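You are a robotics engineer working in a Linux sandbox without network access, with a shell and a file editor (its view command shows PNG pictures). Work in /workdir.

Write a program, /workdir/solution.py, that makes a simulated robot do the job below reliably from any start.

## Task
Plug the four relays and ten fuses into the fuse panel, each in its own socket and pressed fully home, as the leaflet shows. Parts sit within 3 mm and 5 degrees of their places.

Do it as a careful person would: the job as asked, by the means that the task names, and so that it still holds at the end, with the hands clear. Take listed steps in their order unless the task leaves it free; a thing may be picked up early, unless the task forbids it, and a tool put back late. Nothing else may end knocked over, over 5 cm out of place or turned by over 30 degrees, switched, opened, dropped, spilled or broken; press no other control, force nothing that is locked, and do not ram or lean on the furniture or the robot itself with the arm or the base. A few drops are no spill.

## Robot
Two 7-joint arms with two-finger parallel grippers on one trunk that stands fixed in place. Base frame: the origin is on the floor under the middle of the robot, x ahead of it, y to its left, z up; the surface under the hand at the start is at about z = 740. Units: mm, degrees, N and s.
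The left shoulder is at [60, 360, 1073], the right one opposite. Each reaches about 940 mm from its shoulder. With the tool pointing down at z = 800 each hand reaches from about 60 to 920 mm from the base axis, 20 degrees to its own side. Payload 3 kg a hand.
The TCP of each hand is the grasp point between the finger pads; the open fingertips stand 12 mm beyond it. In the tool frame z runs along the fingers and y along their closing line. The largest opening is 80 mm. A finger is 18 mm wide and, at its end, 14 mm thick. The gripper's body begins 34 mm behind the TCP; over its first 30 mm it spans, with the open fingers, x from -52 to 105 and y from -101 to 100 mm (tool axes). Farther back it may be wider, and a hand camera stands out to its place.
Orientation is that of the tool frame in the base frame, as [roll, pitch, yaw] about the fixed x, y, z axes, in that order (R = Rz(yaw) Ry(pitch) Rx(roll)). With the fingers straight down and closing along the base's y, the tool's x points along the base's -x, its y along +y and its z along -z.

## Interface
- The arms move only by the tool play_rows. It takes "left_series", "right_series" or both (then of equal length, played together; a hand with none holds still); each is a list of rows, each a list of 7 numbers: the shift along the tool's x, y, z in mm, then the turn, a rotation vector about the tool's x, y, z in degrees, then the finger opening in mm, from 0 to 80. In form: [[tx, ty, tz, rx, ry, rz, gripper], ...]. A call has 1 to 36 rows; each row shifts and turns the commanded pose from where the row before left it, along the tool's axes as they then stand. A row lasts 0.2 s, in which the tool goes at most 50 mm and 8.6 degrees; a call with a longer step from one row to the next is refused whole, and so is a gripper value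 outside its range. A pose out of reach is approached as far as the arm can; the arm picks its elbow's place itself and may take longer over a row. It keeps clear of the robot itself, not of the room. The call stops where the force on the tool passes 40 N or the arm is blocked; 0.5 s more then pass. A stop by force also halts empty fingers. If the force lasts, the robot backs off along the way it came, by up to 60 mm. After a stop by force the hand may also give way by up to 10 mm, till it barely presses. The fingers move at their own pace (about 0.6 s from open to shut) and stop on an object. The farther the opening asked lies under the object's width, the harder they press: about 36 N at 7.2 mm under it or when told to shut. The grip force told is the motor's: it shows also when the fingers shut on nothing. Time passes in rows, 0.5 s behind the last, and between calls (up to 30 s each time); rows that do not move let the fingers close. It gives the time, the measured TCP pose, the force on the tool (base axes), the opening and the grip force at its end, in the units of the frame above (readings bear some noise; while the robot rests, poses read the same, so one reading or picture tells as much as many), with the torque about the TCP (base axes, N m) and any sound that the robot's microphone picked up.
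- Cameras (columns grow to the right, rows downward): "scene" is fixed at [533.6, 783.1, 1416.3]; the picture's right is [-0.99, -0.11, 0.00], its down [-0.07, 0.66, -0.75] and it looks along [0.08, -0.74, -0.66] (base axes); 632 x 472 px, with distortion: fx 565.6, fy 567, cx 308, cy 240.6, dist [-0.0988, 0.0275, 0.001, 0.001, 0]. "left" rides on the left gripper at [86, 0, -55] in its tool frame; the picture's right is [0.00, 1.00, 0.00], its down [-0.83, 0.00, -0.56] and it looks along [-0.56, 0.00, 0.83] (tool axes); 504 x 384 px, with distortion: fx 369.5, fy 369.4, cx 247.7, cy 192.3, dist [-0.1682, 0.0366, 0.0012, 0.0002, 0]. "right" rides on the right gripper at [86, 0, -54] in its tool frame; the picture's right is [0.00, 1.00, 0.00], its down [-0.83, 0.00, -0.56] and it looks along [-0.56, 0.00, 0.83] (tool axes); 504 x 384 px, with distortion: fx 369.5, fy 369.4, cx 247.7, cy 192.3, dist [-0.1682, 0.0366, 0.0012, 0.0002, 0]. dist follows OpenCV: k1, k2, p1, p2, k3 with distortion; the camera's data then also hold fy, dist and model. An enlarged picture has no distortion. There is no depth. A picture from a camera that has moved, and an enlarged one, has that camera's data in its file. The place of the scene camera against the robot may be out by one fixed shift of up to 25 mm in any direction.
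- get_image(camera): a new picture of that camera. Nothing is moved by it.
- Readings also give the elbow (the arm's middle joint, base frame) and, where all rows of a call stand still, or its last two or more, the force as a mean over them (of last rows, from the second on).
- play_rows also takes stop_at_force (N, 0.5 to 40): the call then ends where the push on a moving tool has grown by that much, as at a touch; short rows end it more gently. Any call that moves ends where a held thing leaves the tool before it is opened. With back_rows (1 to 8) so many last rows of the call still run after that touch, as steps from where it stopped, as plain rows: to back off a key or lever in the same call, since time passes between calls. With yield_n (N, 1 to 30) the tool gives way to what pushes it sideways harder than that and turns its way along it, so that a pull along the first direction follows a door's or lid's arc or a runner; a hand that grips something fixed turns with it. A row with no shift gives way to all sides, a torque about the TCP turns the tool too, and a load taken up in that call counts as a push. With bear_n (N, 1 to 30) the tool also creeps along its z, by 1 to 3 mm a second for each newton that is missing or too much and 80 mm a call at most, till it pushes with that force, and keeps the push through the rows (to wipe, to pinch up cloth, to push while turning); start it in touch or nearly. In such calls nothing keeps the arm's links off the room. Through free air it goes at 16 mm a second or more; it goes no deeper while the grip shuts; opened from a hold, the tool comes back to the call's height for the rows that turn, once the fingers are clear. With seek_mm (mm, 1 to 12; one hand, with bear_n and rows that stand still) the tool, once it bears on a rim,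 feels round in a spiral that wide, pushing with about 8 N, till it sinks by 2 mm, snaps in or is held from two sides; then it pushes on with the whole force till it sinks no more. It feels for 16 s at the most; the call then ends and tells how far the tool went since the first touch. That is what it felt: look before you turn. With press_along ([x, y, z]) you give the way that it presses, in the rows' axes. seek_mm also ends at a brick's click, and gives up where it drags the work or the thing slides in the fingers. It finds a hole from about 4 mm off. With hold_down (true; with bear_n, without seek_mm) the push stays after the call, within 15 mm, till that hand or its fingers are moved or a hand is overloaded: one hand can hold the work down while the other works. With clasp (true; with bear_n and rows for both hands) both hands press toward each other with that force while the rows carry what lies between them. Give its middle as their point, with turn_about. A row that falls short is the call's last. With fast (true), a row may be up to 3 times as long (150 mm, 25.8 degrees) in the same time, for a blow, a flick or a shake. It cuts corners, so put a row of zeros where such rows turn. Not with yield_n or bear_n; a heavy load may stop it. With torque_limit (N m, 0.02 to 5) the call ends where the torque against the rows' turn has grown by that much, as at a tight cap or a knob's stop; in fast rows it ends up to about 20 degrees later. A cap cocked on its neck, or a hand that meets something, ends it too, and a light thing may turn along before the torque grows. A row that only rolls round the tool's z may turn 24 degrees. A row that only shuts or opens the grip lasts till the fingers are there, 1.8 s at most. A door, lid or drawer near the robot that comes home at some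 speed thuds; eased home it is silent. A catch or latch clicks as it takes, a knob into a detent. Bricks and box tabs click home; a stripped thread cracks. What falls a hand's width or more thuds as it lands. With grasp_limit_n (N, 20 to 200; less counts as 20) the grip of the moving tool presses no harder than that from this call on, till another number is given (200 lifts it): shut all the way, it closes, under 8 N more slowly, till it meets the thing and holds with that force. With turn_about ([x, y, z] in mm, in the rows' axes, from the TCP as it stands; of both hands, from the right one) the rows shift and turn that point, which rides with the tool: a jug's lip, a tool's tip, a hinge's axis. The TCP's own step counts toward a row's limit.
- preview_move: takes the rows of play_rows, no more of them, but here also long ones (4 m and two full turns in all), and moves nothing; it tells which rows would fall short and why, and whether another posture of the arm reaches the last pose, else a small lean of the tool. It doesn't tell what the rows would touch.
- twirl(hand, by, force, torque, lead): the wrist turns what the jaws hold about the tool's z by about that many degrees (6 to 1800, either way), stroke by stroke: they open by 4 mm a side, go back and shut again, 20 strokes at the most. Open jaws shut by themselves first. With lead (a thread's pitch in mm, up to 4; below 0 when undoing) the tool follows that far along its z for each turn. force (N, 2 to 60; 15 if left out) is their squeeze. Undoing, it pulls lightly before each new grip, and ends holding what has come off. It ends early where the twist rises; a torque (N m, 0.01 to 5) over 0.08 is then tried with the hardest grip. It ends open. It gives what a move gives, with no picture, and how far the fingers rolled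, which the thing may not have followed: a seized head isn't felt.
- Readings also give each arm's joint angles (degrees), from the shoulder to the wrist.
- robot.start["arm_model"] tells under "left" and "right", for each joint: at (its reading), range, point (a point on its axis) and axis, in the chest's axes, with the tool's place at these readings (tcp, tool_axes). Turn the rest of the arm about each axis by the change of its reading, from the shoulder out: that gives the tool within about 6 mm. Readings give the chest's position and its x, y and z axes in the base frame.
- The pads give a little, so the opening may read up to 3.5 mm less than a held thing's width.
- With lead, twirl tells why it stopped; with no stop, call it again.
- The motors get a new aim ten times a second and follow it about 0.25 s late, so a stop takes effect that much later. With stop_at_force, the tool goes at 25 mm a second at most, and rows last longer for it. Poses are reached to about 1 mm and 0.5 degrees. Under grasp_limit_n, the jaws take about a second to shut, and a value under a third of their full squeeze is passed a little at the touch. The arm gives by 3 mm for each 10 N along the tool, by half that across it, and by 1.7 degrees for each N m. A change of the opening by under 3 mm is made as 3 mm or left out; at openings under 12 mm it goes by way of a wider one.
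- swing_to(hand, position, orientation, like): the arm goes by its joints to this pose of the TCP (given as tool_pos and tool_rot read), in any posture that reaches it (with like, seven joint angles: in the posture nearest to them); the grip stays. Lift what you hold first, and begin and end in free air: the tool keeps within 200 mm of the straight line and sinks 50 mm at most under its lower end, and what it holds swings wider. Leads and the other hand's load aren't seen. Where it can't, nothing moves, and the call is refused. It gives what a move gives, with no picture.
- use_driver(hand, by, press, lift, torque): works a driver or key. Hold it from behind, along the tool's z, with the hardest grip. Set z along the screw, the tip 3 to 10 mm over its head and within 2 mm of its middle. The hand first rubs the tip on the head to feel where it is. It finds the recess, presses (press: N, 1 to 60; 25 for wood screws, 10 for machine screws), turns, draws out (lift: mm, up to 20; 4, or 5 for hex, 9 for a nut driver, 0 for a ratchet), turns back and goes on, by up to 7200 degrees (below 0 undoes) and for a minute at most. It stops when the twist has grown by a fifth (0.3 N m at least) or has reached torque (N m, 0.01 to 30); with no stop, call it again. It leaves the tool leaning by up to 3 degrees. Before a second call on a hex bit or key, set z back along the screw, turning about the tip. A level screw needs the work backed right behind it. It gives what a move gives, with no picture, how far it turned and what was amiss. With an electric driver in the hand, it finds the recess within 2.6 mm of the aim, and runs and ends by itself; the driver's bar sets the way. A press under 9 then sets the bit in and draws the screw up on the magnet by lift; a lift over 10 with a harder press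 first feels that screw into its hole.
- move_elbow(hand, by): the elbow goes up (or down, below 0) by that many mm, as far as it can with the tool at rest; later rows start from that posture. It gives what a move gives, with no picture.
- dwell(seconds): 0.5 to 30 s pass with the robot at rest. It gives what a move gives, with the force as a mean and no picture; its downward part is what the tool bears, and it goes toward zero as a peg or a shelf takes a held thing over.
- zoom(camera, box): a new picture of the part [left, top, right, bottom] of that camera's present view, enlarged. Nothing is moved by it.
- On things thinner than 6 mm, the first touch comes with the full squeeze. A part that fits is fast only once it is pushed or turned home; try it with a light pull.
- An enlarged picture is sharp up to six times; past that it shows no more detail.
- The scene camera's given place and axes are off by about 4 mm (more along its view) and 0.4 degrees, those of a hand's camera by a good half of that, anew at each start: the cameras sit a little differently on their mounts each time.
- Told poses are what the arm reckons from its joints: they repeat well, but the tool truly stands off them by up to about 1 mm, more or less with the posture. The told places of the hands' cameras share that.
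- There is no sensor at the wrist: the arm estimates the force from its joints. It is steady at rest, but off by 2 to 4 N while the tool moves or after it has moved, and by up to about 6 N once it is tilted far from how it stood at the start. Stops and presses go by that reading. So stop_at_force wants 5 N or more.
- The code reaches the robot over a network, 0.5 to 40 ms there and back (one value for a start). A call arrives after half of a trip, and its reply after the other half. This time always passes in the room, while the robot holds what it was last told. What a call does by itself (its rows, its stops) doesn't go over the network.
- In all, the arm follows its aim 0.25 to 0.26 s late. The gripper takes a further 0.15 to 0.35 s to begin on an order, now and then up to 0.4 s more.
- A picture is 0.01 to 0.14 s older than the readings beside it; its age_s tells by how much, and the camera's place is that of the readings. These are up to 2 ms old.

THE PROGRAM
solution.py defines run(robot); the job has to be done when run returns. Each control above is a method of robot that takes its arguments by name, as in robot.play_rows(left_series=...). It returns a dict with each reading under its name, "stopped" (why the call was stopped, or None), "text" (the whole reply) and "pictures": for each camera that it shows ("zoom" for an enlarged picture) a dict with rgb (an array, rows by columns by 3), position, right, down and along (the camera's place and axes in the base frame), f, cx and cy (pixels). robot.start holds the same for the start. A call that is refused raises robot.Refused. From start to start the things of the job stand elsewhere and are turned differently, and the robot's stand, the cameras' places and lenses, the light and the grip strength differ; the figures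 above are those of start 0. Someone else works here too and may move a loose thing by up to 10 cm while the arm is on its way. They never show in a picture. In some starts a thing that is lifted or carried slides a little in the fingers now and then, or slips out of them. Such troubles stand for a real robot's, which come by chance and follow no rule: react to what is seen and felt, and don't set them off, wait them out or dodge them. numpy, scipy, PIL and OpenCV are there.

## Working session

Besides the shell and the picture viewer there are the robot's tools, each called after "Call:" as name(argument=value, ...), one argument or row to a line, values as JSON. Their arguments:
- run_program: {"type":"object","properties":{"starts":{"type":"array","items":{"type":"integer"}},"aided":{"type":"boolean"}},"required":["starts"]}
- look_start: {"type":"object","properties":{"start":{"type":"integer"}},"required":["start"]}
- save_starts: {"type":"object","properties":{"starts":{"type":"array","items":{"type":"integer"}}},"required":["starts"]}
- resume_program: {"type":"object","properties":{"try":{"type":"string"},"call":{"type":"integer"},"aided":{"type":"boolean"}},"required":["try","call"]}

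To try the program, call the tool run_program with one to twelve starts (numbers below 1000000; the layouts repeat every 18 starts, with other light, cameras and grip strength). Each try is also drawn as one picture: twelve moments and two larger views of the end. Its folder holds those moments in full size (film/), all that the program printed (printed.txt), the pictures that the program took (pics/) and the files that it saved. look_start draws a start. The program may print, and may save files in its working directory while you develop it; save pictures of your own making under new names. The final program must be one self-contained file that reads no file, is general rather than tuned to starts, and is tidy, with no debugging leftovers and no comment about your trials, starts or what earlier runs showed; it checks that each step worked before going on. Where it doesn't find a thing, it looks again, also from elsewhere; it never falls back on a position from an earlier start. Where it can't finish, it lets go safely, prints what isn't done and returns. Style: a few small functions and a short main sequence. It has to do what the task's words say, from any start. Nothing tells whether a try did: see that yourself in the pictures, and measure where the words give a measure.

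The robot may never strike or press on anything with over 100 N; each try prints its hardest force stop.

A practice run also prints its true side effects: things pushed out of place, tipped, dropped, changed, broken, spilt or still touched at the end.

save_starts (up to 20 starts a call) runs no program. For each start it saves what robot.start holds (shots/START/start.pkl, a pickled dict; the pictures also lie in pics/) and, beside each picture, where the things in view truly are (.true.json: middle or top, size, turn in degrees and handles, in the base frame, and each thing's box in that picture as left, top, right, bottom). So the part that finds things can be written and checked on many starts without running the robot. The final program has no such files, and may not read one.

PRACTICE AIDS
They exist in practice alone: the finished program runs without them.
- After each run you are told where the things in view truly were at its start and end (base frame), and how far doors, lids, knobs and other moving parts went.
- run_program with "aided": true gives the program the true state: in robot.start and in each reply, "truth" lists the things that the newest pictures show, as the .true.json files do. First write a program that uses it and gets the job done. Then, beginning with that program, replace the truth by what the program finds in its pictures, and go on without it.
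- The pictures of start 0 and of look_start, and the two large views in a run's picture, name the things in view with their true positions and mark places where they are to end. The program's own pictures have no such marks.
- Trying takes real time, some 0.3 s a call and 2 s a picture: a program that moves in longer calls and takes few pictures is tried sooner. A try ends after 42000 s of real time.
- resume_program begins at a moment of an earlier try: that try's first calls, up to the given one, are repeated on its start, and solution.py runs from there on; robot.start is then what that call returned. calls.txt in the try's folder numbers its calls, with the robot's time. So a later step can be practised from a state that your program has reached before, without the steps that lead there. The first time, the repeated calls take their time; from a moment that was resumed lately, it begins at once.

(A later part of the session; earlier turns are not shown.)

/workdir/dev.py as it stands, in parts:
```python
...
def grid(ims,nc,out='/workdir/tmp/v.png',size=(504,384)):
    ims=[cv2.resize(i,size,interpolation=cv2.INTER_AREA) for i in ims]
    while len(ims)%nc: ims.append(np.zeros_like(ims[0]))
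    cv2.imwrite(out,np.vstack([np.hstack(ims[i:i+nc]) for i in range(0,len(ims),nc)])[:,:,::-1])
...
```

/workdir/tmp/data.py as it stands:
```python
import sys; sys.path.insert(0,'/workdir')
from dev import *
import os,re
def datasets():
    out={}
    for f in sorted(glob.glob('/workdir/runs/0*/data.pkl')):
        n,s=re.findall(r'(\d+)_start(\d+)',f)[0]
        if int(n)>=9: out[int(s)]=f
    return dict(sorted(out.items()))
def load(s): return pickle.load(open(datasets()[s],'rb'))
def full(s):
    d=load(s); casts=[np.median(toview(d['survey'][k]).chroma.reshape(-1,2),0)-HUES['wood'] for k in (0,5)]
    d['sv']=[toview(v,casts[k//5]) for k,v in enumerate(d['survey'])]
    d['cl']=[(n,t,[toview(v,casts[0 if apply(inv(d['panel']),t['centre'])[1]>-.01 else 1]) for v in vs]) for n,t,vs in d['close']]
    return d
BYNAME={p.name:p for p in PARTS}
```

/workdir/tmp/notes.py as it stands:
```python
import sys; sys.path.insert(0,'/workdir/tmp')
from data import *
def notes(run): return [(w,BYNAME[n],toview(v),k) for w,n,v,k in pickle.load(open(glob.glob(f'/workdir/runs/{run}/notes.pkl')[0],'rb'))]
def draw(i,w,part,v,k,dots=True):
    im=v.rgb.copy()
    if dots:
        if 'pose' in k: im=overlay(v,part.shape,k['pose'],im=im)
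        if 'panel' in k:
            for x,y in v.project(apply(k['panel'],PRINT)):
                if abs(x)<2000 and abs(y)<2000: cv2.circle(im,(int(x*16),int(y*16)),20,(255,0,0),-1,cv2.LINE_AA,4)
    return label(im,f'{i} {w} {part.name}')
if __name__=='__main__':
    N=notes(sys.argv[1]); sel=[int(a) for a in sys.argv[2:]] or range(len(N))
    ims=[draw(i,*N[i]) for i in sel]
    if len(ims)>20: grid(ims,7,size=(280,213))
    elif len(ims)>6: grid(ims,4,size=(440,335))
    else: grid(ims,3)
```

Call:
run_program(
  starts=[8,12,15],
  aided=true,
)

```text
start 8: the program ran to its end; ended at 641 s after 490 calls; force stops 1, the hardest at 40 N; side effects: none; picture: runs/014_start8/film.png
truly, at the start (base frame, mm): black relay middle [580.0, 471.0, 754.0], turned 147.0 degrees; green relay middle [390.0, 239.0, 754.0], turned 24.0 degrees; grey relay middle [719.0, 278.0, 754.0], turned 79.0 degrees; yellow relay middle [690.0, 479.0, 754.0], turned -63.0 degrees; blue maxi fuse middle [706.0, -67.0, 744.0], turned 175.0 degrees; orange maxi fuse middle [743.0, -167.0, 744.0], turned -8.0 degrees; green maxi fuse middle [648.0, -290.0, 744.0], turned -157.0 degrees; red maxi fuse middle [452.0, -292.0, 744.0], turned 101.0 degrees; yellow blade fuse middle [666.0, -147.0, 743.0], turned 166.0 degrees; red blade fuse middle [392.0, -83.0, 743.0], turned -104.0 degrees; green blade fuse middle [459.0, -220.0, 743.0], turned -84.0 degrees; brown blade fuse middle [459.0, -49.0, 743.0], turned 66.0 degrees; purple blade fuse middle [417.0, 50.0, 743.0], turned -146.0 degrees; fuse holder middle [585.0, -175.0, 749.0], turned -90.0 degrees; relay holder middle [585.0, 355.0, 749.0], turned -90.0 degrees; leaflet middle [860.0, 213.0, 873.0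], turned -89.0 degrees
truly, at the end (base frame, mm): black relay middle [619.0, 178.0, 797.0], turned -90.0 degrees; green relay middle [619.0, 126.0, 797.0], turned -90.0 degrees; grey relay middle [719.0, 278.0, 754.0], turned 79.0 degrees; yellow relay middle [690.0, 479.0, 754.0], turned -63.0 degrees; blue maxi fuse middle [561.0, 192.0, 795.0], turned -90.0 degrees; orange maxi fuse middle [561.0, 166.0, 795.0], turned -90.0 degrees; green maxi fuse middle [648.0, -290.0, 744.0], turned -157.0 degrees; red maxi fuse middle [452.0, -292.0, 744.0], turned 101.0 degrees; yellow blade fuse middle [561.0, 86.0, 798.0], turned -90.0 degrees; red blade fuse middle [561.0, 70.0, 798.0], turned -90.0 degrees; green blade fuse middle [561.0, 53.0, 798.0], turned -90.0 degrees; brown blade fuse middle [459.0, -49.0, 743.0], turned 66.0 degrees; blue blade fuse middle [577.0, -291.0, 743.0], turned 66.0 degrees; purple blade fuse middle [417.0, 50.0, 743.0], turned -146.0 degrees; relay holder middle [585.0, 355.0, 749.0], turned -90.0 degrees
.28 -6.51  0.08 -1.01  0.71  0.33] [-4.1  3.9 27.3] None {'stopped': None, 'time': 635.2, 'stops so far': '1, the hardest at 40 N', 'truth': [{'name': 'black relay', 'centre': [619.0, 178.0, 797.0], 'size': [28.0, 28.0, 36.0], 'yaw': -90.0, 'tilt': 0, 'foot_top_z': [779.0, 815.0]}, {'name': 'green relay', 'centre': [619.0, 126.0, 797.0], 'size': [28.0, 28.0, 36.0], 'yaw': -90.0, 'tilt': 0, 'foot_top_z': [779.0, 815.0]}, {'name': 'grey relay', 'centre': [719.0, 278.0, 754.0], 'size': [28.0, 28.0, 36.0], 'yaw': 79.0, 'tilt': 90, 'foot_top_z': [740.0, 768.0]}, {'name': 'yellow relay', 'centre': [690.0, 479.0, 754.0], 'size': [28.0, 28.0, 36.0], 'yaw': -63.0, 'tilt': 90, 'foot_top_z': [740.0, 768.0]}, {'name': 'blue maxi fuse', 'centre':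 [561.0, 192.0, 795.0], 'size': [9.0, 29.0, 34.0], 'yaw': -90.0, 'tilt': 0, 'foot_top_z': [778.0, 812.0]}, {'name': 'orange maxi fuse', 'centre': [561.0, 166.0, 795.0], 'size': [9.0, 29.0, 34.0], 'yaw': -90.0, 'tilt': 0, 'foot_top_z': [778.0, 812.0]}, {'name': 'green maxi fuse', 'centre': [648.0, -290.0, 744.0], 'size': [9.0, 29.0, 34.0], 'yaw': -157.0, 'tilt': 90, 'foot_top_z': [740.0, 749.0]}, {'name': 'red maxi fuse', 'centre': [452.0, -292.0, 744.0], 'size': [9.0, 29.0, 34.0], 'yaw': 101.0, 'tilt': 90, 'foot_top_z': [740.0, 749.0]}, {'name': 'yellow blade fuse', 'centre': [561.0, 86.0, 798.0], 'size': [6.0, 19.0, 19.0], 'yaw': -90.0, 'tilt': 25, 'foot_top_z': [788.0, 808.0]}, {'name': 'red blade fuse', 'centre': [561.0, 70.0, 798.0], 'size': [6.0, 19.0, 19.0], 'yaw': -90.0, 'tilt': 27, 'foot_top_z': [788.0, 808.0]}, {'name': 'green blade fuse', 'centre': [561.0, 53.0, 797.0], 'size': [6.0, 19.0, 19.0], 'yaw': -90.0, 'tilt': 23, 'foot_top_z': [787.0, 807.0]}, {'name': 'brown blade fuse', 'centre': [459.0, -49.0, 743.0], 'size': [6.0, 19.0, 19.0], 'yaw': 66.0, 'tilt': 90, 'foot_top_z': [740.0, 745.0]}, {'name': 'purple blade fuse', 'centre': [417.0, 50.0, 743.0], 'size': [6.0, 19.0, 19.0], 'yaw': -146.0, 'tilt': 90, 'foot_top_z': [740.0, 745.0]}, {'name': 'fuse holder', 'centre': [585.0, -175.0, 749.0], 'size': [160.0, 120.0, 18.0], 'yaw': -90.0, 'tilt': 0, 'foot_top_z': [740.0, 758.0]}, {'name': 'relay holder', 'centre': [585.0, 355.0, 749.0], 'size': [120.0, 120.0, 18.0], 'yaw': -90.0, 'tilt': 0, 'foot_top_z': [740.0, 758.0]}, {'name': 'leaflet', 'centre': [860.0, 213.0, 873.0], 'size': [420.0, 193.0, 265.0], 'yaw': -89.0, 'tilt': 0, 'foot_top_z': [740.0, 1005.0]}], 'pictures': {}}
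 opened [ 0.3 -0.2  1.5] [ 0.9 -1.7 -0.8]

start 12: the program ran to its end; ended at 621 s after 472 calls; force stops 1, the hardest at 60 N; side effects: none; picture: runs/014_start12/film.png
truly, at the start (base frame, mm): black relay middle [488.0, 289.0, 754.0], turned -84.0 degrees; green relay middle [496.0, 34.0, 758.0], turned 180.0 degrees; grey relay middle [695.0, 233.0, 754.0], turned -25.0 degrees; yellow relay middle [493.0, 398.0, 754.0], turned -128.0 degrees; blue maxi fuse middle [344.0, -94.0, 744.0], turned -70.0 degrees; orange maxi fuse middle [707.0, -94.0, 744.0], turned -84.0 degrees; green maxi fuse middle [468.0, -141.0, 744.0], turned -23.0 degrees; red maxi fuse middle [735.0, -225.0, 744.0], turned 114.0 degrees; yellow blade fuse middle [459.0, -227.0, 743.0], turned 118.0 degrees; red blade fuse middle [688.0, -374.0, 743.0], turned 176.0 degrees; green blade fuse middle [765.0, -292.0, 743.0], turned 17.0 degrees; brown blade fuse middle [511.0, -74.0, 749.0], turned -179.0 degrees; blue blade fuse middle [443.0, 28.0, 743.0], turned 137.0 degrees; purple blade fuse middle [694.0, 96.0, 743.0], turned 173.0 degrees; fuse holder middle [585.0, -225.0, 749.0], turned -90.0 degrees; relay holder middle [585.0, 305.0, 749.0], turned -90.0 degrees
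truly, at the end (base frame, mm): black relay middle [624.0, 129.0, 807.0], turned 0.0 degrees; green relay middle [621.0, 74.0, 808.0], turned -90.0 degrees; grey relay middle [695.0, 233.0, 754.0], turned -25.0 degrees; yellow relay middle [493.0, 398.0, 754.0], turned -128.0 degrees; blue maxi fuse middle [561.0, 142.0, 795.0], turned 90.0 degrees; orange maxi fuse middle [561.0, 116.0, 795.0], turned -90.0 degrees; green maxi fuse middle [468.0, -141.0, 744.0], turned -23.0 degrees; red maxi fuse middle [735.0, -225.0, 744.0], turned 114.0 degrees; yellow blade fuse middle [561.0, 34.0, 798.0], turned -90.0 degrees; red blade fuse middle [561.0, 18.0, 798.0], turned -90.0 degrees; green blade fuse middle [563.0, 7.0, 796.0], turned -90.0 degrees; brown blade fuse middle [511.0, -74.0, 749.0], turned -179.0 degrees; blue blade fuse middle [443.0, 28.0, 743.0], turned 137.0 degrees; purple blade fuse middle [694.0, 96.0, 743.0], turned 173.0 degrees; relay holder middle [585.0, 305.0, 749.0], turned -90.0 degrees; fuse holder middle [585.0, -225.0, 749.0], turned -90.0 degrees
 [-1.42 -2.71  2.32 -0.53  0.54  0.28] [-8.2 -4.5 31.1] None {'stopped': None, 'time': 616.0, 'stops so far': '1, the hardest at 60 N', 'truth': [{'name': 'black relay', 'centre': [624.0, 129.0, 807.0], 'size': [28.0, 28.0, 36.0], 'yaw': 0.0, 'tilt': 17, 'foot_top_z': [785.0, 829.0]}, {'name': 'green relay', 'centre': [621.0, 74.0, 808.0], 'size': [28.0, 28.0, 36.0], 'yaw': -90.0, 'tilt': 0, 'foot_top_z': [790.0, 826.0]}, {'name': 'grey relay', 'centre': [695.0, 233.0, 754.0], 'size': [28.0, 28.0, 36.0], 'yaw': -25.0, 'tilt': 90, 'foot_top_z': [740.0, 768.0]}, {'name': 'yellow relay', 'centre': [493.0, 398.0, 754.0], 'size': [28.0, 28.0, 36.0], 'yaw': -128.0, 'tilt': 90, 'foot_top_z': [740.0, 768.0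]}, {'name': 'blue maxi fuse', 'centre': [561.0, 142.0, 795.0], 'size': [9.0, 29.0, 34.0], 'yaw': 90.0, 'tilt': 0, 'foot_top_z': [778.0, 812.0]}, {'name': 'orange maxi fuse', 'centre': [561.0, 116.0, 795.0], 'size': [9.0, 29.0, 34.0], 'yaw': -90.0, 'tilt': 0, 'foot_top_z': [777.0, 812.0]}, {'name': 'green maxi fuse', 'centre': [468.0, -141.0, 744.0], 'size': [9.0, 29.0, 34.0], 'yaw': -23.0, 'tilt': 90, 'foot_top_z': [740.0, 749.0]}, {'name': 'red maxi fuse', 'centre': [735.0, -225.0, 744.0], 'size': [9.0, 29.0, 34.0], 'yaw': 114.0, 'tilt': 90, 'foot_top_z': [740.0, 749.0]}, {'name': 'yellow blade fuse', 'centre': [561.0, 34.0, 798.0], 'size': [6.0, 19.0, 19.0], 'yaw': -90.0, 'tilt': 12, 'foot_top_z': [787.0, 808.0]}, {'name': 'red blade fuse', 'centre': [561.0, 18.0, 798.0], 'size': [6.0, 19.0, 19.0], 'yaw': -90.0, 'tilt': 15, 'foot_top_z': [788.0, 808.0]}, {'name': 'green blade fuse', 'centre': [562.0, 1.0, 800.0], 'size': [6.0, 19.0, 19.0], 'yaw': -90.0, 'tilt': 5, 'foot_top_z': [790.0, 809.0]}, {'name': 'brown blade fuse', 'centre': [511.0, -74.0, 749.0], 'size': [6.0, 19.0, 19.0], 'yaw': -179.0, 'tilt': 90, 'foot_top_z': [746.0, 751.0]}, {'name': 'blue blade fuse', 'centre': [443.0, 28.0, 743.0], 'size': [6.0, 19.0, 19.0], 'yaw': 137.0, 'tilt': 90, 'foot_top_z': [740.0, 745.0]}, {'name': 'purple blade fuse', 'centre': [694.0, 96.0, 743.0], 'size': [6.0, 19.0, 19.0], 'yaw': 173.0, 'tilt': 90, 'foot_top_z': [740.0, 745.0]}, {'name': 'fuse holder', 'centre': [585.0, -225.0, 749.0], 'size': [160.0, 120.0, 18.0], 'yaw': -90.0, 'tilt': 0, 'foot_top_z': [740.0, 758.0]}, {'name': 'leaflet', 'centre': [845.0, 37.0, 873.0], 'size': [420.0, 193.0, 265.0], 'yaw': -90.0, 'tilt': 0, 'foot_top_z': [740.0, 1005.0]}], 'pictures': {}}
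 opened [ 0.9  0.2 -0.3] [-1.1 -0.5  1.1]

start 15: the program ran to its end; ended at 612 s after 456 calls; force stops 0; side effects: none; picture: runs/014_start15/film.png
truly, at the start (base frame, mm): black relay middle [531.0, 356.0, 754.0], turned -16.0 degrees; green relay middle [544.0, 122.0, 754.0], turned 120.0 degrees; grey relay middle [583.0, 196.0, 754.0], turned -75.0 degrees; yellow relay middle [843.0, 323.0, 754.0], turned -105.0 degrees; blue maxi fuse middle [530.0, -191.0, 744.0], turned 1.0 degrees; orange maxi fuse middle [528.0, 27.0, 744.0], turned 75.0 degrees; green maxi fuse middle [564.0, -297.0, 744.0], turned -12.0 degrees; red maxi fuse middle [860.0, -264.0, 744.0], turned 44.0 degrees; yellow blade fuse middle [797.0, -231.0, 743.0], turned 79.0 degrees; red blade fuse middle [610.0, 86.0, 749.0], turned 178.0 degrees; green blade fuse middle [794.0, -99.0, 743.0], turned -96.0 degrees; brown blade fuse middle [638.0, -389.0, 743.0], turned 169.0 degrees; blue blade fuse middle [494.0, -31.0, 743.0], turned 151.0 degrees; purple blade fuse middle [560.0, -77.0, 743.0], turned 76.0 degrees; fuse holder middle [685.0, -275.0, 749.0], turned -90.0 degrees; relay holder middle [685.0, 255.0, 749.0], turned -90.0 degrees
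truly, at the end (base frame, mm): black relay middle [721.0, 81.0, 808.0], turned -90.0 degrees; green relay middle [470.0, 118.0, 754.0], turned 120.0 degrees; grey relay middle [583.0, 196.0, 754.0], turned -75.0 degrees; yellow relay middle [843.0, 323.0, 754.0], turned -105.0 degrees; blue maxi fuse middle [664.0, 71.0, 794.0], turned -64.0 degrees; orange maxi fuse middle [666.0, 88.0, 799.0], turned 92.0 degrees; green maxi fuse middle [564.0, -297.0, 744.0], turned -12.0 degrees; red maxi fuse middle [860.0, -264.0, 744.0], turned 44.0 degrees; yellow blade fuse middle [662.0, -14.0, 797.0], turned -90.0 degrees; red blade fuse middle [661.0, -33.0, 798.0], turned -90.0 degrees; green blade fuse middle [661.0, -51.0, 797.0], turned -90.0 degrees; brown blade fuse middle [638.0, -389.0, 743.0], turned 169.0 degrees; blue blade fuse middle [494.0, -31.0, 743.0], turned 151.0 degrees; purple blade fuse middle [560.0, -77.0, 743.0], turned 76.0 degrees
th 0.94 True [ 0.9 -1.   1.2]
 bear [-0.87 -0.68  3.44 -0.62  0.42  0.32] [-9.7 -4.8 30. ] None {'stopped': None, 'time': 606.7, 'truth': [{'name': 'black relay', 'centre': [721.0, 81.0, 808.0], 'size': [28.0, 28.0, 36.0], 'yaw': -90.0, 'tilt': 0, 'foot_top_z': [790.0, 826.0]}, {'name': 'green relay', 'centre': [470.0, 118.0, 754.0], 'size': [28.0, 28.0, 36.0], 'yaw': 120.0, 'tilt': 90, 'foot_top_z': [740.0, 768.0]}, {'name': 'grey relay', 'centre': [583.0, 196.0, 754.0], 'size': [28.0, 28.0, 36.0], 'yaw': -75.0, 'tilt': 90, 'foot_top_z': [740.0, 768.0]}, {'name': 'yellow relay', 'centre': [843.0, 323.0, 754.0], 'size': [28.0, 28.0, 36.0], 'yaw': -105.0, 'tilt': 90, 'foot_top_z': [740.0, 768.0]}, {'name': 'blue maxi fuse', 'centre': [664.0, 71.0, 794.0], 'size': [9.0, 29.0, 34.0], 'yaw': -64.0, 'tilt': 90, 'foot_top_z':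 [790.0, 799.0]}, {'name': 'orange maxi fuse', 'centre': [666.0, 88.0, 799.0], 'size': [9.0, 29.0, 34.0], 'yaw': 92.0, 'tilt': 105, 'foot_top_z': [790.0, 808.0]}, {'name': 'green maxi fuse', 'centre': [564.0, -297.0, 744.0], 'size': [9.0, 29.0, 34.0], 'yaw': -12.0, 'tilt': 90, 'foot_top_z': [740.0, 749.0]}, {'name': 'red maxi fuse', 'centre': [860.0, -264.0, 744.0], 'size': [9.0, 29.0, 34.0], 'yaw': 44.0, 'tilt': 90, 'foot_top_z': [740.0, 749.0]}, {'name': 'yellow blade fuse', 'centre': [662.0, -14.0, 797.0], 'size': [6.0, 19.0, 19.0], 'yaw': -90.0, 'tilt': 23, 'foot_top_z': [788.0, 807.0]}, {'name': 'red blade fuse', 'centre': [661.0, -33.0, 798.0], 'size': [6.0, 19.0, 19.0], 'yaw': -90.0, 'tilt': 12, 'foot_top_z': [787.0, 808.0]}, {'name': 'green blade fuse', 'centre': [661.0, -51.0, 797.0], 'size': [6.0, 19.0, 19.0], 'yaw': -90.0, 'tilt': 1, 'foot_top_z': [788.0, 807.0]}, {'name': 'brown blade fuse', 'centre': [638.0, -389.0, 743.0], 'size': [6.0, 19.0, 19.0], 'yaw': 169.0, 'tilt': 90, 'foot_top_z': [740.0, 745.0]}, {'name': 'blue blade fuse', 'centre': [494.0, -31.0, 743.0], 'size': [6.0, 19.0, 19.0], 'yaw': 151.0, 'tilt': 90, 'foot_top_z': [740.0, 745.0]}, {'name': 'purple blade fuse', 'centre': [560.0, -77.0, 743.0], 'size': [6.0, 19.0, 19.0], 'yaw': 76.0, 'tilt': 90, 'foot_top_z': [740.0, 745.0]}, {'name': 'fuse holder', 'centre': [685.0, -275.0, 749.0], 'size': [160.0, 120.0, 18.0], 'yaw': -90.0, 'tilt': 0, 'foot_top_z': [740.0, 758.0]}, {'name': 'leaflet', 'centre': [937.0, 27.0, 873.0], 'size': [420.0, 193.0, 265.0], 'yaw': -88.0, 'tilt': 0, 'foot_top_z': [740.0, 1005.0]}], 'pictures': {}}
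 opened [-0.1 -0.1 -0.2] [-0.8 -1.4  1.7]
```

```bash
cd /workdir; for s in 8 15; do echo == $s; grep -E "^ (ref|sight|probe|bear)|FAILED|^inspect" runs/014_start$s/printed.txt | sed -e "s/{'stopped.*'heard'/ HEARD/; s/{'stopped.*//" | awk '/probe/{gsub(/True.*|False.*/,""); gsub(/ +/," "); sub(/ probe /,""); printf "%s| ",$0; next} {print}' | cut -c1-1100; done; grep -o "'[a-z ]*': 'snap[^']*'" runs/014_start8/printed.txt | head -2
```

```text
== 8
inspect black relay [573.49 475.11 754.23 -49.81  91.75 -93.71] 1.88 0.9459408
 ref True [0.74 3.7  2.57] [-0.4 -1.9 -0.4] [-0.71 -0.21 -0.  ]
 sight panel [-0.56  0.95  0.08 -0.    0.   -0.08] 0.95652175 23 part [-0.14  0.95 -2.5  -0.04 -0.08 -0.2 ] 0.45 0.940053
(0, -1.6) [ 0.84 -1.85] [ 0.94 -1.35] depth 0.41 | (0, -1.2) [-0.66 -1.74] [ 0.14 -0.45] depth 3.31 | (0, -0.8) [ 0.01 -0.95] [ 0.12 -0.45] depth 3.81 | (0, -0.4) [ 0.62 -0.55] [ 0.32 -0.35] depth 2.61 | (0, 0.4) [-0.18 0.75] [0.42 0.15] depth 0.71 | (0, 0.8) [-0.38 1.15] [0.12 0.45] depth 0.61 | (0, 1.2) [0.02 0.35] [ 0.22 -0.28] depth 3.51 | (0, 1.6) [0.02 1.95] [0.32 2.15] depth 0.11 | (-1.6, 0) [-1.98 0.46] [-1.88 0.06] depth 0.31 | (-1.2, 0) [-1.28 0.96] [-0.98 0.86] depth 0.41 | (-0.8, 0) [-0.18 -0.25] [ 0.32 -0.35] depth 3.31 | (0.8, 0) [ 1.42 -0.25] [0.72 0.05] depth 0.81 | (1.2, 0) [ 1.62 -0.45] [ 2.12 -0.15] depth 0.31 | (1.6, 0) [ 1.82 -0.05] [2.52 0.25] depth 0.31 | (0, 0) [ 0.52 -0.35] [ 0.32 -0.35] depth 2.31 |  bear [ 0.38 -0.25 -0.31 -0.04 -0.06  0.21] [-0.2 -0.1  3.3] stopped in row 6 (right hand): the force on the tool passed its limit at 40 N (the readings are from after the stop); the commanded pose is now the measured one  HEARD: 'snap', 'stops so far': '1, the hardest at 40 N', 'stopped in row 6 (right hand)': 'the force on the tool passed its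 limit at 40 N (the
inspect green relay [395.85 241.95 754.58 -55.07 -85.16  87.76] 2.08 0.9153634
 ref True [0.3  3.56 2.53] [ 0.  -0.9 -0.6] [-0.27 -0.03 -0.  ]
 sight panel [-0.63  0.87  0.1   0.    0.01 -0.1 ] 1.0 23 part [-0.23  1.3  -2.45  1.03 -0.06  0.04] 0.77 0.9270546
(0, 0) [-0.22 -0.34] [0.38 0.06] depth 1.77 |  bear [ 0.21  0.1   0.15  0.42 -0.08  0.15] [-14.6 -14.1  32.2] None  HEARD: 'snap', 'stops so far': '1, the hardest at 40 N', 'truth': [{'name': 'black relay', 'centre': [619.0, 178.0, 797.0], 'size': [28.0, 28.0, 36.0], 'yaw': -90.0, 'tilt': 0, 'foot_top_z': [779.0, 815.0]}, {'name': 'green relay', 'centre': [619.0, 126.0, 797.0], 'size': [28.0, 28.0, 36.0], 'yaw': -90.0, 'tilt': 0, 'foot_top_z': [779.0, 815.0]}, {'name': 'grey relay', 'centre': [719.0, 278.0, 754.0], 'size': [28.0, 28.0, 36.0], 'yaw': 79.0, 'tilt': 90, 'foot_top_z': [740.0, 768.0]}, {'name': 'yellow relay', 'centre': [690.0, 479.0, 754.0], 'size': [28.0, 28.0, 36.0], 'yaw': -63.0, 'tilt': 90, 'foot_top_z': [740.0, 768.0]}, {'name': 'blue maxi fuse', 'centre': [706.0, -67.0, 744.0], 'size': [9.0, 29.0, 34.0], 'yaw': 175.0, 'tilt': 90, 'foot_top_z': [740.0, 749.0]}, {'name': 'orange maxi fuse', 'centre': [743.0, -167.0, 744.0], 'size': [9.0, 29.0, 34.0], 'yaw': -8.0, 'tilt': 90, 'foot_top_z': [740.0, 749.0]}, {'name': 'green maxi fuse', 'centre': [648.0, -290.0, 744.0], 
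inspect blue maxi fuse [700.53 -65.07 744.18  71.15  65.59  65.49] 1.96 1.0
 ref True [ 0.   -3.61  2.42] [ 0.3 -2.9  1.7] [-0.01 -0.08 -0.  ]
 sight panel [-0.75  1.36 -0.06 -0.03  0.   -0.14] 1.0 37 part [ 0.35 -1.45 -2.53 -1.16 -0.38 -0.18] 0.58 0.8568405
(0, -1.6) [-0.16 -2.07] [-0.16 -2.27] depth 0.19 | (0, -1.2) [ 0.04 -1.07] [ 0.24 -1.37] depth 0.39 | (0, -0.8) [ 0.04 -1.27] [-0.26 -1.27] depth 0.59 | (0, -0.4) [-0.06 -0.07] [-0.36 -0.47] depth 2.39 | (0, 0.4) [-0.26 -0.07] [-0.46 -0.27] depth 2.29 | (0, 0.8) [0.34 0.93] [0.44 0.33] depth 0.79 | (0, 1.2) [-0.36 0.93] [-0.96 0.73] depth 0.49 | (0, 1.6) [-0.16 1.23] [-0.56 1.43] depth 0.19 | (-1.6, 0) [-2.16 0.33] [-2.56 -0.17] depth 0.19 | (-1.2, 0) [-1.56 0.23] [-1.26 0.13] depth 0.89 | (-0.8, 0) [-0.86 -0.77] [-0.66 -0.67] depth 1.29 | (0.8, 0) [ 1.64 -0.37] [ 0.34 -0.27] depth 2.09 | (1.2, 0) [1.64 0.13] [ 0.71 -0.24] depth 1.96 | (1.6, 0) [ 2.31 -0.54] [ 1.41 -0.74] depth 0.96 | (0, 0) [-0.19 0.66] [-0.23 -0.34] depth 3.96 |  bear [-0.43 -0.44 -0.19 -0.68  0.08 -0.04] [ -7.9 -12.3  30.5] None  HEARD: 'snap', 'stops so far': '1, the hardest at 40 N', 'truth': [{'name': 'black relay', 'centre': [619.0, 178.0, 797.0], 'size': [28.0, 28.0, 36.0], 'yaw': -90.0, 'tilt': 0, 'foot_top_z': [779.0, 815.0]}, {'name': 'green relay', 'centre': [619.0, 126.0, 797.0], 'size': [28.0, 28.0, 36.
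inspect orange maxi fuse [ 746.81 -166.    744.11   65.34  -75.17  -74.89] 1.65 0.9662206
 ref True [ 0.11 -3.68  2.  ] [ 0.  -1.9  2.5] [ 0.15 -0.18 -0.  ]
 sight panel [-0.48  1.37  0.03 -0.04  0.   -0.13] 0.95238096 42 part [-0.11 -1.1  -2.01 -0.81 -0.01  0.01] 0.5 0.69523835
(0, 0) [-0.1 -0.26] [-0.41 0.04] depth 4.17 |  bear [-0.43 -0.33 -0.24 -0.45  0.1   0.11] [-10.8 -16.5  29.8] None  HEARD: 'snap', 'stops so far': '1, the hardest at 40 N', 'truth': [{'name': 'black relay', 'centre': [619.0, 178.0, 797.0], 'size': [28.0, 28.0, 36.0], 'yaw': -90.0, 'tilt': 0, 'foot_top_z': [779.0, 815.0]}, {'name': 'green relay', 'centre': [619.0, 126.0, 797.0], 'size': [28.0, 28.0, 36.0], 'yaw': -90.0, 'tilt': 0, 'foot_top_z': [779.0, 815.0]}, {'name': 'grey relay', 'centre': [719.0, 278.0, 754.0], 'size': [28.0, 28.0, 36.0], 'yaw': 79.0, 'tilt': 90, 'foot_top_z': [740.0, 768.0]}, {'name': 'yellow relay', 'centre': [690.0, 479.0, 754.0], 'size': [28.0, 28.0, 36.0], 'yaw': -63.0, 'tilt': 90, 'foot_top_z': [740.0, 768.0]}, {'name': 'blue maxi fuse', 'centre': [561.0, 192.0, 795.0], 'size': [9.0, 29.0, 34.0], 'yaw': -90.0, 'tilt': 0, 'foot_top_z': [778.0, 812.0]}, {'name': 'orange maxi fuse', 'centre': [561.0, 166.0, 795.0], 'size': [9.0, 29.0, 34.0], 'yaw': -90.0, 'tilt': 1, 'foot_top_z': [777.0, 812.0]}, {'name': 'green maxi fuse', 'centre': [648.0, -290.0, 744.0], 's
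inspect yellow blade fuse [ 662.67 -145.38  742.58   75.43   58.7    58.69] 1.61 1.0
 ref True [ 0.04 -3.77  3.08] [-0.3 -1.9 -0.5] [ 0.02 -0.27 -0.  ]
 sight panel [-0.86  1.18 -0.   -0.09  0.   -0.07] 0.9459459 74 part [ 0.43 -1.62 -3.03 -2.39 -0.69 -0.28] 0.82 0.924809
(0, -1.6) [ 0.2 -1.24] [-0.45 -1.35] depth 1.04 | (0, -1.2) [-1.2 -1.14] [-1.21 -1.24] depth 1.04 | (0, -0.8) [-0.51 -1.24] [-1.11 -1.04] depth 1.24 | (0, -0.4) [-0.61 -0.54] [-0.91 -0.04] depth 0.84 | (0, 0.4) [ 0.39 -0.04] [-0.01 -0.04] depth 0.64 | (0, 0.8) [-0.11 0.56] [-0.71 0.56] depth -0.06 | (0, 1.2) [0.19 0.86] [-0.21 0.66] depth 0.84 | (0, 1.6) [-0.5 1.86] [-0.6 1.66] depth 0.74 | (-1.6, 0) [-2.11 0.63] [-2.01 0.46] depth -0.26 | (-1.2, 0) [-1.31 0.43] [-1.71 0.46] depth 0.34 | (-0.8, 0) [-1.31 -0.24] [-1.31 -0.18] depth 0.72 | (0.8, 0) [ 1.89 -0.14] [ 0.49 -0.75] depth 0.64 | (1.2, 0) [0.79 0.42] [0.73 0.45] depth 0.44 | (1.6, 0) [1.49 0.16] [1.39 0.15] depth 0.14 | (0, 0) [-0.51 -0.64] [-0.71 -0.34] depth -0.16 |  bear [-0.65 -6.6   2.01 -1.09  0.66  0.17] [-2.6  4.3 29.9] None 
inspect red blade fuse [390.62 -84.99 743.83  12.88 117.97 120.46] 1.61 0.9948186
 ref True [-0.81 -3.43  2.51] [-0.2 -2.2  0.1] [-0.8   0.04 -0.  ]
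 sight panel [-0.74  1.3  -0.2  -0.12  0.   -0.18] 0.9410509 86 part [ 0.5  -1.72 -2.61 -2.23 -0.08  0.01] 0.7 0.87512887
(0, 0) [-0.69 -0.35] [-0.93 -0.36] depth 1.23 |  bear [-0.67 -6.61  1.83 -0.95  0.53  0.06] [-5.7  2.  29.1] None 
inspect green blade fuse [ 459.05 -222.02  741.23    7.56 -122.3  -127.7 ] 1.31 0.97832483
 ref True [-0.41 -3.76  4.18] [ 1.5 -0.2 -0.8] [-0.44 -0.27 -0.  ]
 sight panel [-0.83  1.15 -0.15 -0.06  0.03 -0.14] 0.7830815 92 part [ 0.46 -1.72 -4.28 -1.66 -0.01  0.03] 0.74 0.8729408
(0, 0) [0.39 0.16] [-0.01 -0.04] depth 0.98 |  bear [-0.28 -6.51  0.08 -1.01  0.71  0.33] [-4.1  3.9 27.3] None 
== 15
inspect black relay [537.77 354.79 754.48 -75.46 -57.26  57.64] 1.93 0.8842301
 ref True [0.12 3.46 3.05] [ 0.5 -2.8  2.1] [-0.16  0.1  -0.  ]
 sight panel [-1.59 -2.75  0.17  0.    0.    0.01] 0.84615386 26 part [-1.25 -3.88 -2.84 -4.12 -0.04 -0.03] 0.48 0.9479781
(0, -1.6) [ 0.18 -1.63] [ 0.09 -2.23] depth 0.82 | (0, -1.2) [-0.22 -0.83] [ 0.18 -0.93] depth -0.18 | (0, -0.8) [ 0.08 -1.03] [ 0.38 -0.93] depth 0.02 | (0, -0.4) [0.18 0.37] [0.38 0.17] depth -0.28 | (0, 0.4) [0.08 0.17] [0.58 0.47] depth -0.08 | (0, 0.8) [-0.42 0.47] [1.18 0.37] depth 0.12 | (0, 1.2) [0.38 1.3 ] [1.48 1.67] depth -0.08 | (0, 1.6) [0.28 1.67] [0.78 1.67] depth 0.02 | (-1.6, 0) [-1.52 -0.13] [-1.22 -0.13] depth 0.12 | (-1.2, 0) [-1.52 -0.13] [-1.02 0.07] depth 0.22 | (-0.8, 0) [-0.52 0.17] [-0.22 0.37] depth 0.22 | (0.8, 0) [0.08 0.17] [0.78 0.07] depth 0.12 | (1.2, 0) [1.28 0.17] [1.48 0.37] depth 0.12 | (1.6, 0) [ 0.68 -0.93] [ 1.98 -0.43] depth 0.22 | (0, 0) [-0.12 -0.8 ] [ 0.08 -0.43] depth 0.02 |  bear [ 2.02  0.41 11.18 -0.13 -0.62 -0.1 ] [-8.  -7.9 29.8] None 
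inspect green relay [ 541.18  128.29  754.09  -28.35  109.25 -111.58] 2.23 0.92
FAILED green relay Trouble('it is not where it was') Traceback (most recent call last):
inspect blue maxi fuse [ 535.2  -191.15  744.5    68.84  -68.26  -68.33] 1.82 0.94750935
 ref True [-0.62 -2.94  2.61] [ 0.1 -2.9  1.7] [-0.65  0.5  -0.  ]
 sight panel [-1.64 -2.37 -0.02 -0.02  0.   -0.03] 0.875 40 part [ 1.03  2.17 -2.7   5.17  0.78  0.1 ] 0.68 0.808569
(0, -1.6) [-0.25 -1.24] [-0.55 -0.94] depth 0.76 | (0, -1.2) [ 0.25 -0.84] [-0.15 -0.74] depth 0.66 | (0, -0.8) [ 0.15 -1.04] [-0.15 -0.84] depth 0.66 | (0, -0.4) [-0.45 -0.14] [-0.85 -0.44] depth 0.76 | (0, 0.4) [ 0.75 -0.24] [ 0.65 -0.04] depth 0.86 | (0, 0.8) [-0.26 0.36] [-0.56 0.56] depth 0.96 | (0, 1.2) [0.04 2.06] [-0.45 1.46] depth 4.06 | (0, 1.6) [-0.06 1.66] [-0.46 1.56] depth 4.36 | (-1.6, 0) [-1.18 0.13] [-1.48 0.03] depth 0.85 | (-1.2, 0) [-1.38 0.03] [-1.58 -0.07] depth 1.05 | (-0.8, 0) [-0.28 -0.17] [-1.48 -0.57] depth 0.95 | (0.8, 0) [ 0.72 -0.07] [ 0.52 -0.37] depth 1.05 | (1.2, 0) [ 1.02 -0.27] [1.32 0.53] depth 1.15 | (1.6, 0) [1.62 0.83] [0.82 0.73] depth 1.55 | (0, 0) [ 0.52 -0.67] [ 0.12 -0.27] depth 1.15 |  bear [-0.49 -0.73 11.29 -0.55  0.37 -0.03] [-11.1  -9.1  29.6] None 
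inspect orange maxi fuse [530.08  31.03 744.08  89.27 -12.49 -11.45] 1.58 0.99970114
 ref True [-0.23 -3.8  10.79] [-0.4 -1.5  1.3] [-0.23 -0.28 -0.  ]
 sight panel [-1.41 -1.78 -0.01 -0.   -0.01  0.  ] 0.37280646 46 part [  0.87  -0.58 -10.71  -6.     0.57   0.02] -0.03 0.4236928
(0, 0) [0.9 0.66] [-0.15 0.06] depth -0.0 |  bear [-1.78 -2.07 12.23 -0.41  0.51 -0.1 ] [-5.9 -4.3 30.2] None 
inspect yellow blade fuse [ 796.91 -230.29  742.7    89.71   -8.48   -8.48] 1.62 0.9549754
 ref True [-0.5  -3.3   3.65] [-0.8 -1.8  1.3] [-0.45  0.23 -0.  ]
 sight panel [-1.25  1.34 -0.83 -0.07  0.   -0.19] 0.0 0 part [ 1.27  0.45 -4.38 -0.47  0.47  0.05] 0.83 0.8812069
(0, -1.6) [ 0.22 -1.3 ] [ 0.12 -1.51] depth 0.2 | (0, -1.2) [ 0.02 -1.6 ] [-0.08 -1.71] depth 0.4 | (0, -0.8) [-0.39 -0.84] [-0.29 -0.81] depth 0.3 | (0, -0.4) [-0.38 -1.14] [-0.69 -0.85] depth 0.48 | (0, 0.4) [ 0.31 -0.2 ] [ 0.21 -0.21] depth 0.5 | (0, 0.8) [-0.59 0.99] [-0.69 0.79] depth 0.4 | (0, 1.2) [0.81 0.86] [0.31 0.59] depth 1.0 | (0, 1.6) [-0.8 1.69] [-1.03 1.25] depth 1.19 | (-1.6, 0) [-1.99 1.19] [-1.69 1.39] depth 0.6 | (-1.2, 0) [-1.29 0.05] [-1.09 0.05] depth 1.49 | (-0.8, 0) [-1.39 0.05] [-1.19 -0.05] depth 1.09 | (0.8, 0) [ 0.81 -0.04] [0.57 0.06] depth 2.09 | (1.2, 0) [0.81 0.26] [0.61 0.16] depth 1.79 | (1.6, 0) [1.31 0.07] [0.67 0.16] depth 1.89 | (0, 0) [0.01 0.36] [-0.43 0.25] depth 1.99 |  bear [-0.52 -3.92  2.67 -0.64  0.66  0.42] [-7.5  0.6 29.5] None 
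inspect red blade fuse [613.24  87.19 748.88  68.02 -70.96 -74.33] 1.72 0.9599679
 ref True [ 0.15 -3.4   2.75] [-0.9 -2.1  1.6] [ 0.11  0.13 -0.  ]
 sight panel [-1.33 -2.46  0.18 -0.03  0.01 -0.05] 0.8608767 87 part [ 0.87  1.58 -2.53 -3.14  0.39  0.08] 0.76 0.8163711
(0, 0) [ 0.5 -0.42] [-0.2 -0.38] depth 1.41 |  bear [-0.74 -3.68  3.14 -0.68  0.64  0.27] [-9.9 -2.1 29.5] None 
inspect green blade fuse [ 793.06 -104.48  743.25    5.41  123.06  123.96] 1.7 0.9709625
 ref True [-0.03 -2.98  2.73] [-1.4 -2.2  1.8] [-0.11  0.52 -0.  ]
 sight panel [-1.38 -2.47  0.06 -0.03  0.01 -0.01] 0.7639689 85 part [ 0.71  2.28 -2.61  7.71  0.31 -0.1 ] 0.66 0.80753595
(0, 0) [0.91 0.31] [0.01 0.31] depth 0.94 |  bear [-0.87 -0.68  3.44 -0.62  0.42  0.32] [-9.7 -4.8 30. ] None 
'heard': 'snap'
'heard': 'snap'
```

```bash
cd /workdir; for s in 8 12 15; do grep -E "^cal" runs/014_start$s/printed.txt; grep -E "^(pick| shut| touch)" runs/014_start$s/printed.txt | head -12 | cut -c1-130; done; export OMP_NUM_THREADS=1 OPENBLAS_NUM_THREADS=1; python - <<'E'
import sys; sys.path.insert(0,'/workdir/tmp')
from notes import *
N=notes('014_start15'); N8=notes('014_start8'); N12=notes('014_start12')
g=lambda im:(255*(im/255.)**.7).astype(np.uint8)
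f=lambda N,w,k:[i for i,n in enumerate(N) if n[0]==w][k]
grid([g(draw(i,*M[i])) for M,i in ((N8,1),(N8,f(N8,'sight',0)),(N8,f(N8,'sight',4)),(N,f(N,'sight',0)),(N,f(N,'sight',1)),(N12,f(N12,'sight',0)))],3,size=(560,427))
E
```

```text
cal [-1.48 -1.8  -1.65 -0.1   0.08  0.  ] [584.43 101.06 790.18   0.    -0.    -0.11]
cal [ 2.04  2.14  0.7   0.15 -0.11  0.04] [584.97 100.   790.5    0.    -0.     0.17]
pick black relay left lean 0.0 moved [ 0.43 -0.72 -0.09] -0.13 1.88 0.9567167
 touch False False [0.26 0.46 0.4 ] [ 1.1 -1.6  2. ]
 shut 28.0 27.9 [0.36 0.46 0.4 ] [ 1.2 -1.6  1.9] [  9.52   0.     4.85  69.15 -68.98 -69.47]
pick black relay right lean 80.0 moved [-3.67  1.12 -0.05] -0.39 0.62 0.85668087
 touch False False [ 0.48 -0.53 -0.21] [1.6 0.4 1.9]
 shut 27.4 27.9 [ 0.48 -0.53 -0.31] [1.6 0.5 2. ] [   1.43   -0.     17.95  122.15 -122.11  -10.88]
pick green relay right lean 0.0 moved [-0.23  0.64 -0.07] -0.01 1.5 0.9584771
 touch False False [ 0.19 -0.31  0.38] [-1.2 -1.7  0.2]
 shut 28.0 27.9 [ 0.19 -0.31  0.38] [-1.  -1.7  0.1] [-9.39 -0.    4.9  69.53 69.16 69.16]
pick green relay right lean 80.0 moved [-3.13  0.93 -0.07] -0.66 1.82 0.9431818
 touch False False [ 0.43 -0.44 -0.29] [ 1.6 -0.8  2.9]
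 shut 27.4 27.9 [ 0.43 -0.34 -0.19] [ 1.7 -0.6  3. ] [   1.32    0.     18.02  121.97 -121.96  -10.48]
cal [ 0.73 -1.16 -2.12  0.07 -0.07 -0.09] [585.41  50.54 791.    -0.    -0.    -0.11]
cal [-1.54  1.93  0.62  0.09  0.02  0.01] [584.85  50.46 790.26   0.    -0.     0.27]
pick black relay left lean 0.0 moved [-1.11  0.53 -0.07] 0.05 1.72 0.9141419
 touch False False [-0.12  0.18  0.04] [0.  0.  1.5]
 shut 28.0 27.9 [-0.22  0.18  0.04] [0.  0.1 1.7] [-15.66   0.     4.51  -0.13  89.9   -0.19]
pick black relay left lean 80.0 moved [-0.88  2.43  0.02] 0.02 0.55 0.8875109
 touch False False [0.34 0.41 0.35] [-2.  -1.1  2.8]
 shut 28.0 27.9 [0.34 0.41 0.35] [-1.9 -0.9  3.2] [  0.8   -0.    18.2  179.21  -0.04 -15.68]
pick green relay right lean 60.0 moved [ 2.45 -0.6   0.  ] -2.67 0.9 0.62379944
 touch False True [-0.69  0.25  2.99] [-0.7  0.9 -0.6]
 shut 28.0 27.9 [-0.59  0.65  3.09] [-1.3  0.   0.9] [   3.47   -0.     25.01  106.86 -107.37  -33.17]
pick blue maxi fuse left lean 0.0 moved [-1.66 -0.34  0.03] 0.19 1.81 0.84824735
 touch True True [ 0.32  0.28 -0.51] [0.4 0.4 0.7]
 shut 28.3 28.9 [ 0.22  0.18 -0.51] [0.5 0.1 0.9] [-12.32   0.     7.84 -69.28  69.35 -69.47]
cal [ 1.57  0.66  1.01  0.02 -0.11 -0.  ] [685.28  -1.09 790.2   -0.    -0.    -0.13]
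cal [-0.97 -1.87  1.39 -0.07  0.16  0.03] [685.16   0.17 790.02  -0.    -0.    -0.03]
pick black relay left lean 0.0 moved [-0.53  0.04 -0.08] -0.02 1.68 0.9958963
 touch False False [-0.15  0.41  0.24] [ 1.2 -0.6  0.1]
 shut 28.1 27.9 [-0.15  0.41  0.24] [ 1.1 -0.5  0.2] [-9.69  0.    4.76 69.39 69.37 69.37]
pick black relay right lean 80.0 moved [-2.05 -3.42 -0.02] -0.18 0.68 0.87607265
 touch False False [ 0.66 -0.53  0.63] [-1.1 -2.8 -0.4]
 shut 27.4 27.9 [ 0.66 -0.53  0.53] [-1.5 -2.9 -0.9] [   0.54    0.     17.92  121.93 -122.08  -10.34]
pick green relay left lean 0.0 moved [ 0.   -0.96  0.  ] -4.0 -0.95 0.0
pick blue maxi fuse right lean 0.0 moved [-0.52  0.14 -0.02] 0.05 1.82 0.9460331
 touch True True [-0.85 -0.56 -0.47] [ 1.  -0.7  1.3]
 shut 28.1 28.9 [-0.85 -0.56 -0.47] [ 1.1 -0.8  1.2] [-13.12  -0.     7.83 -69.25  68.96 -69.2 ]
pick blue maxi fuse right lean 80.0 moved [-1.63 -2.58 -0.05] -0.1 1.66 0.9370429
 touch True False [ 0.52 -0.88 -0.92] [-1.2 -2.9  2. ]
```

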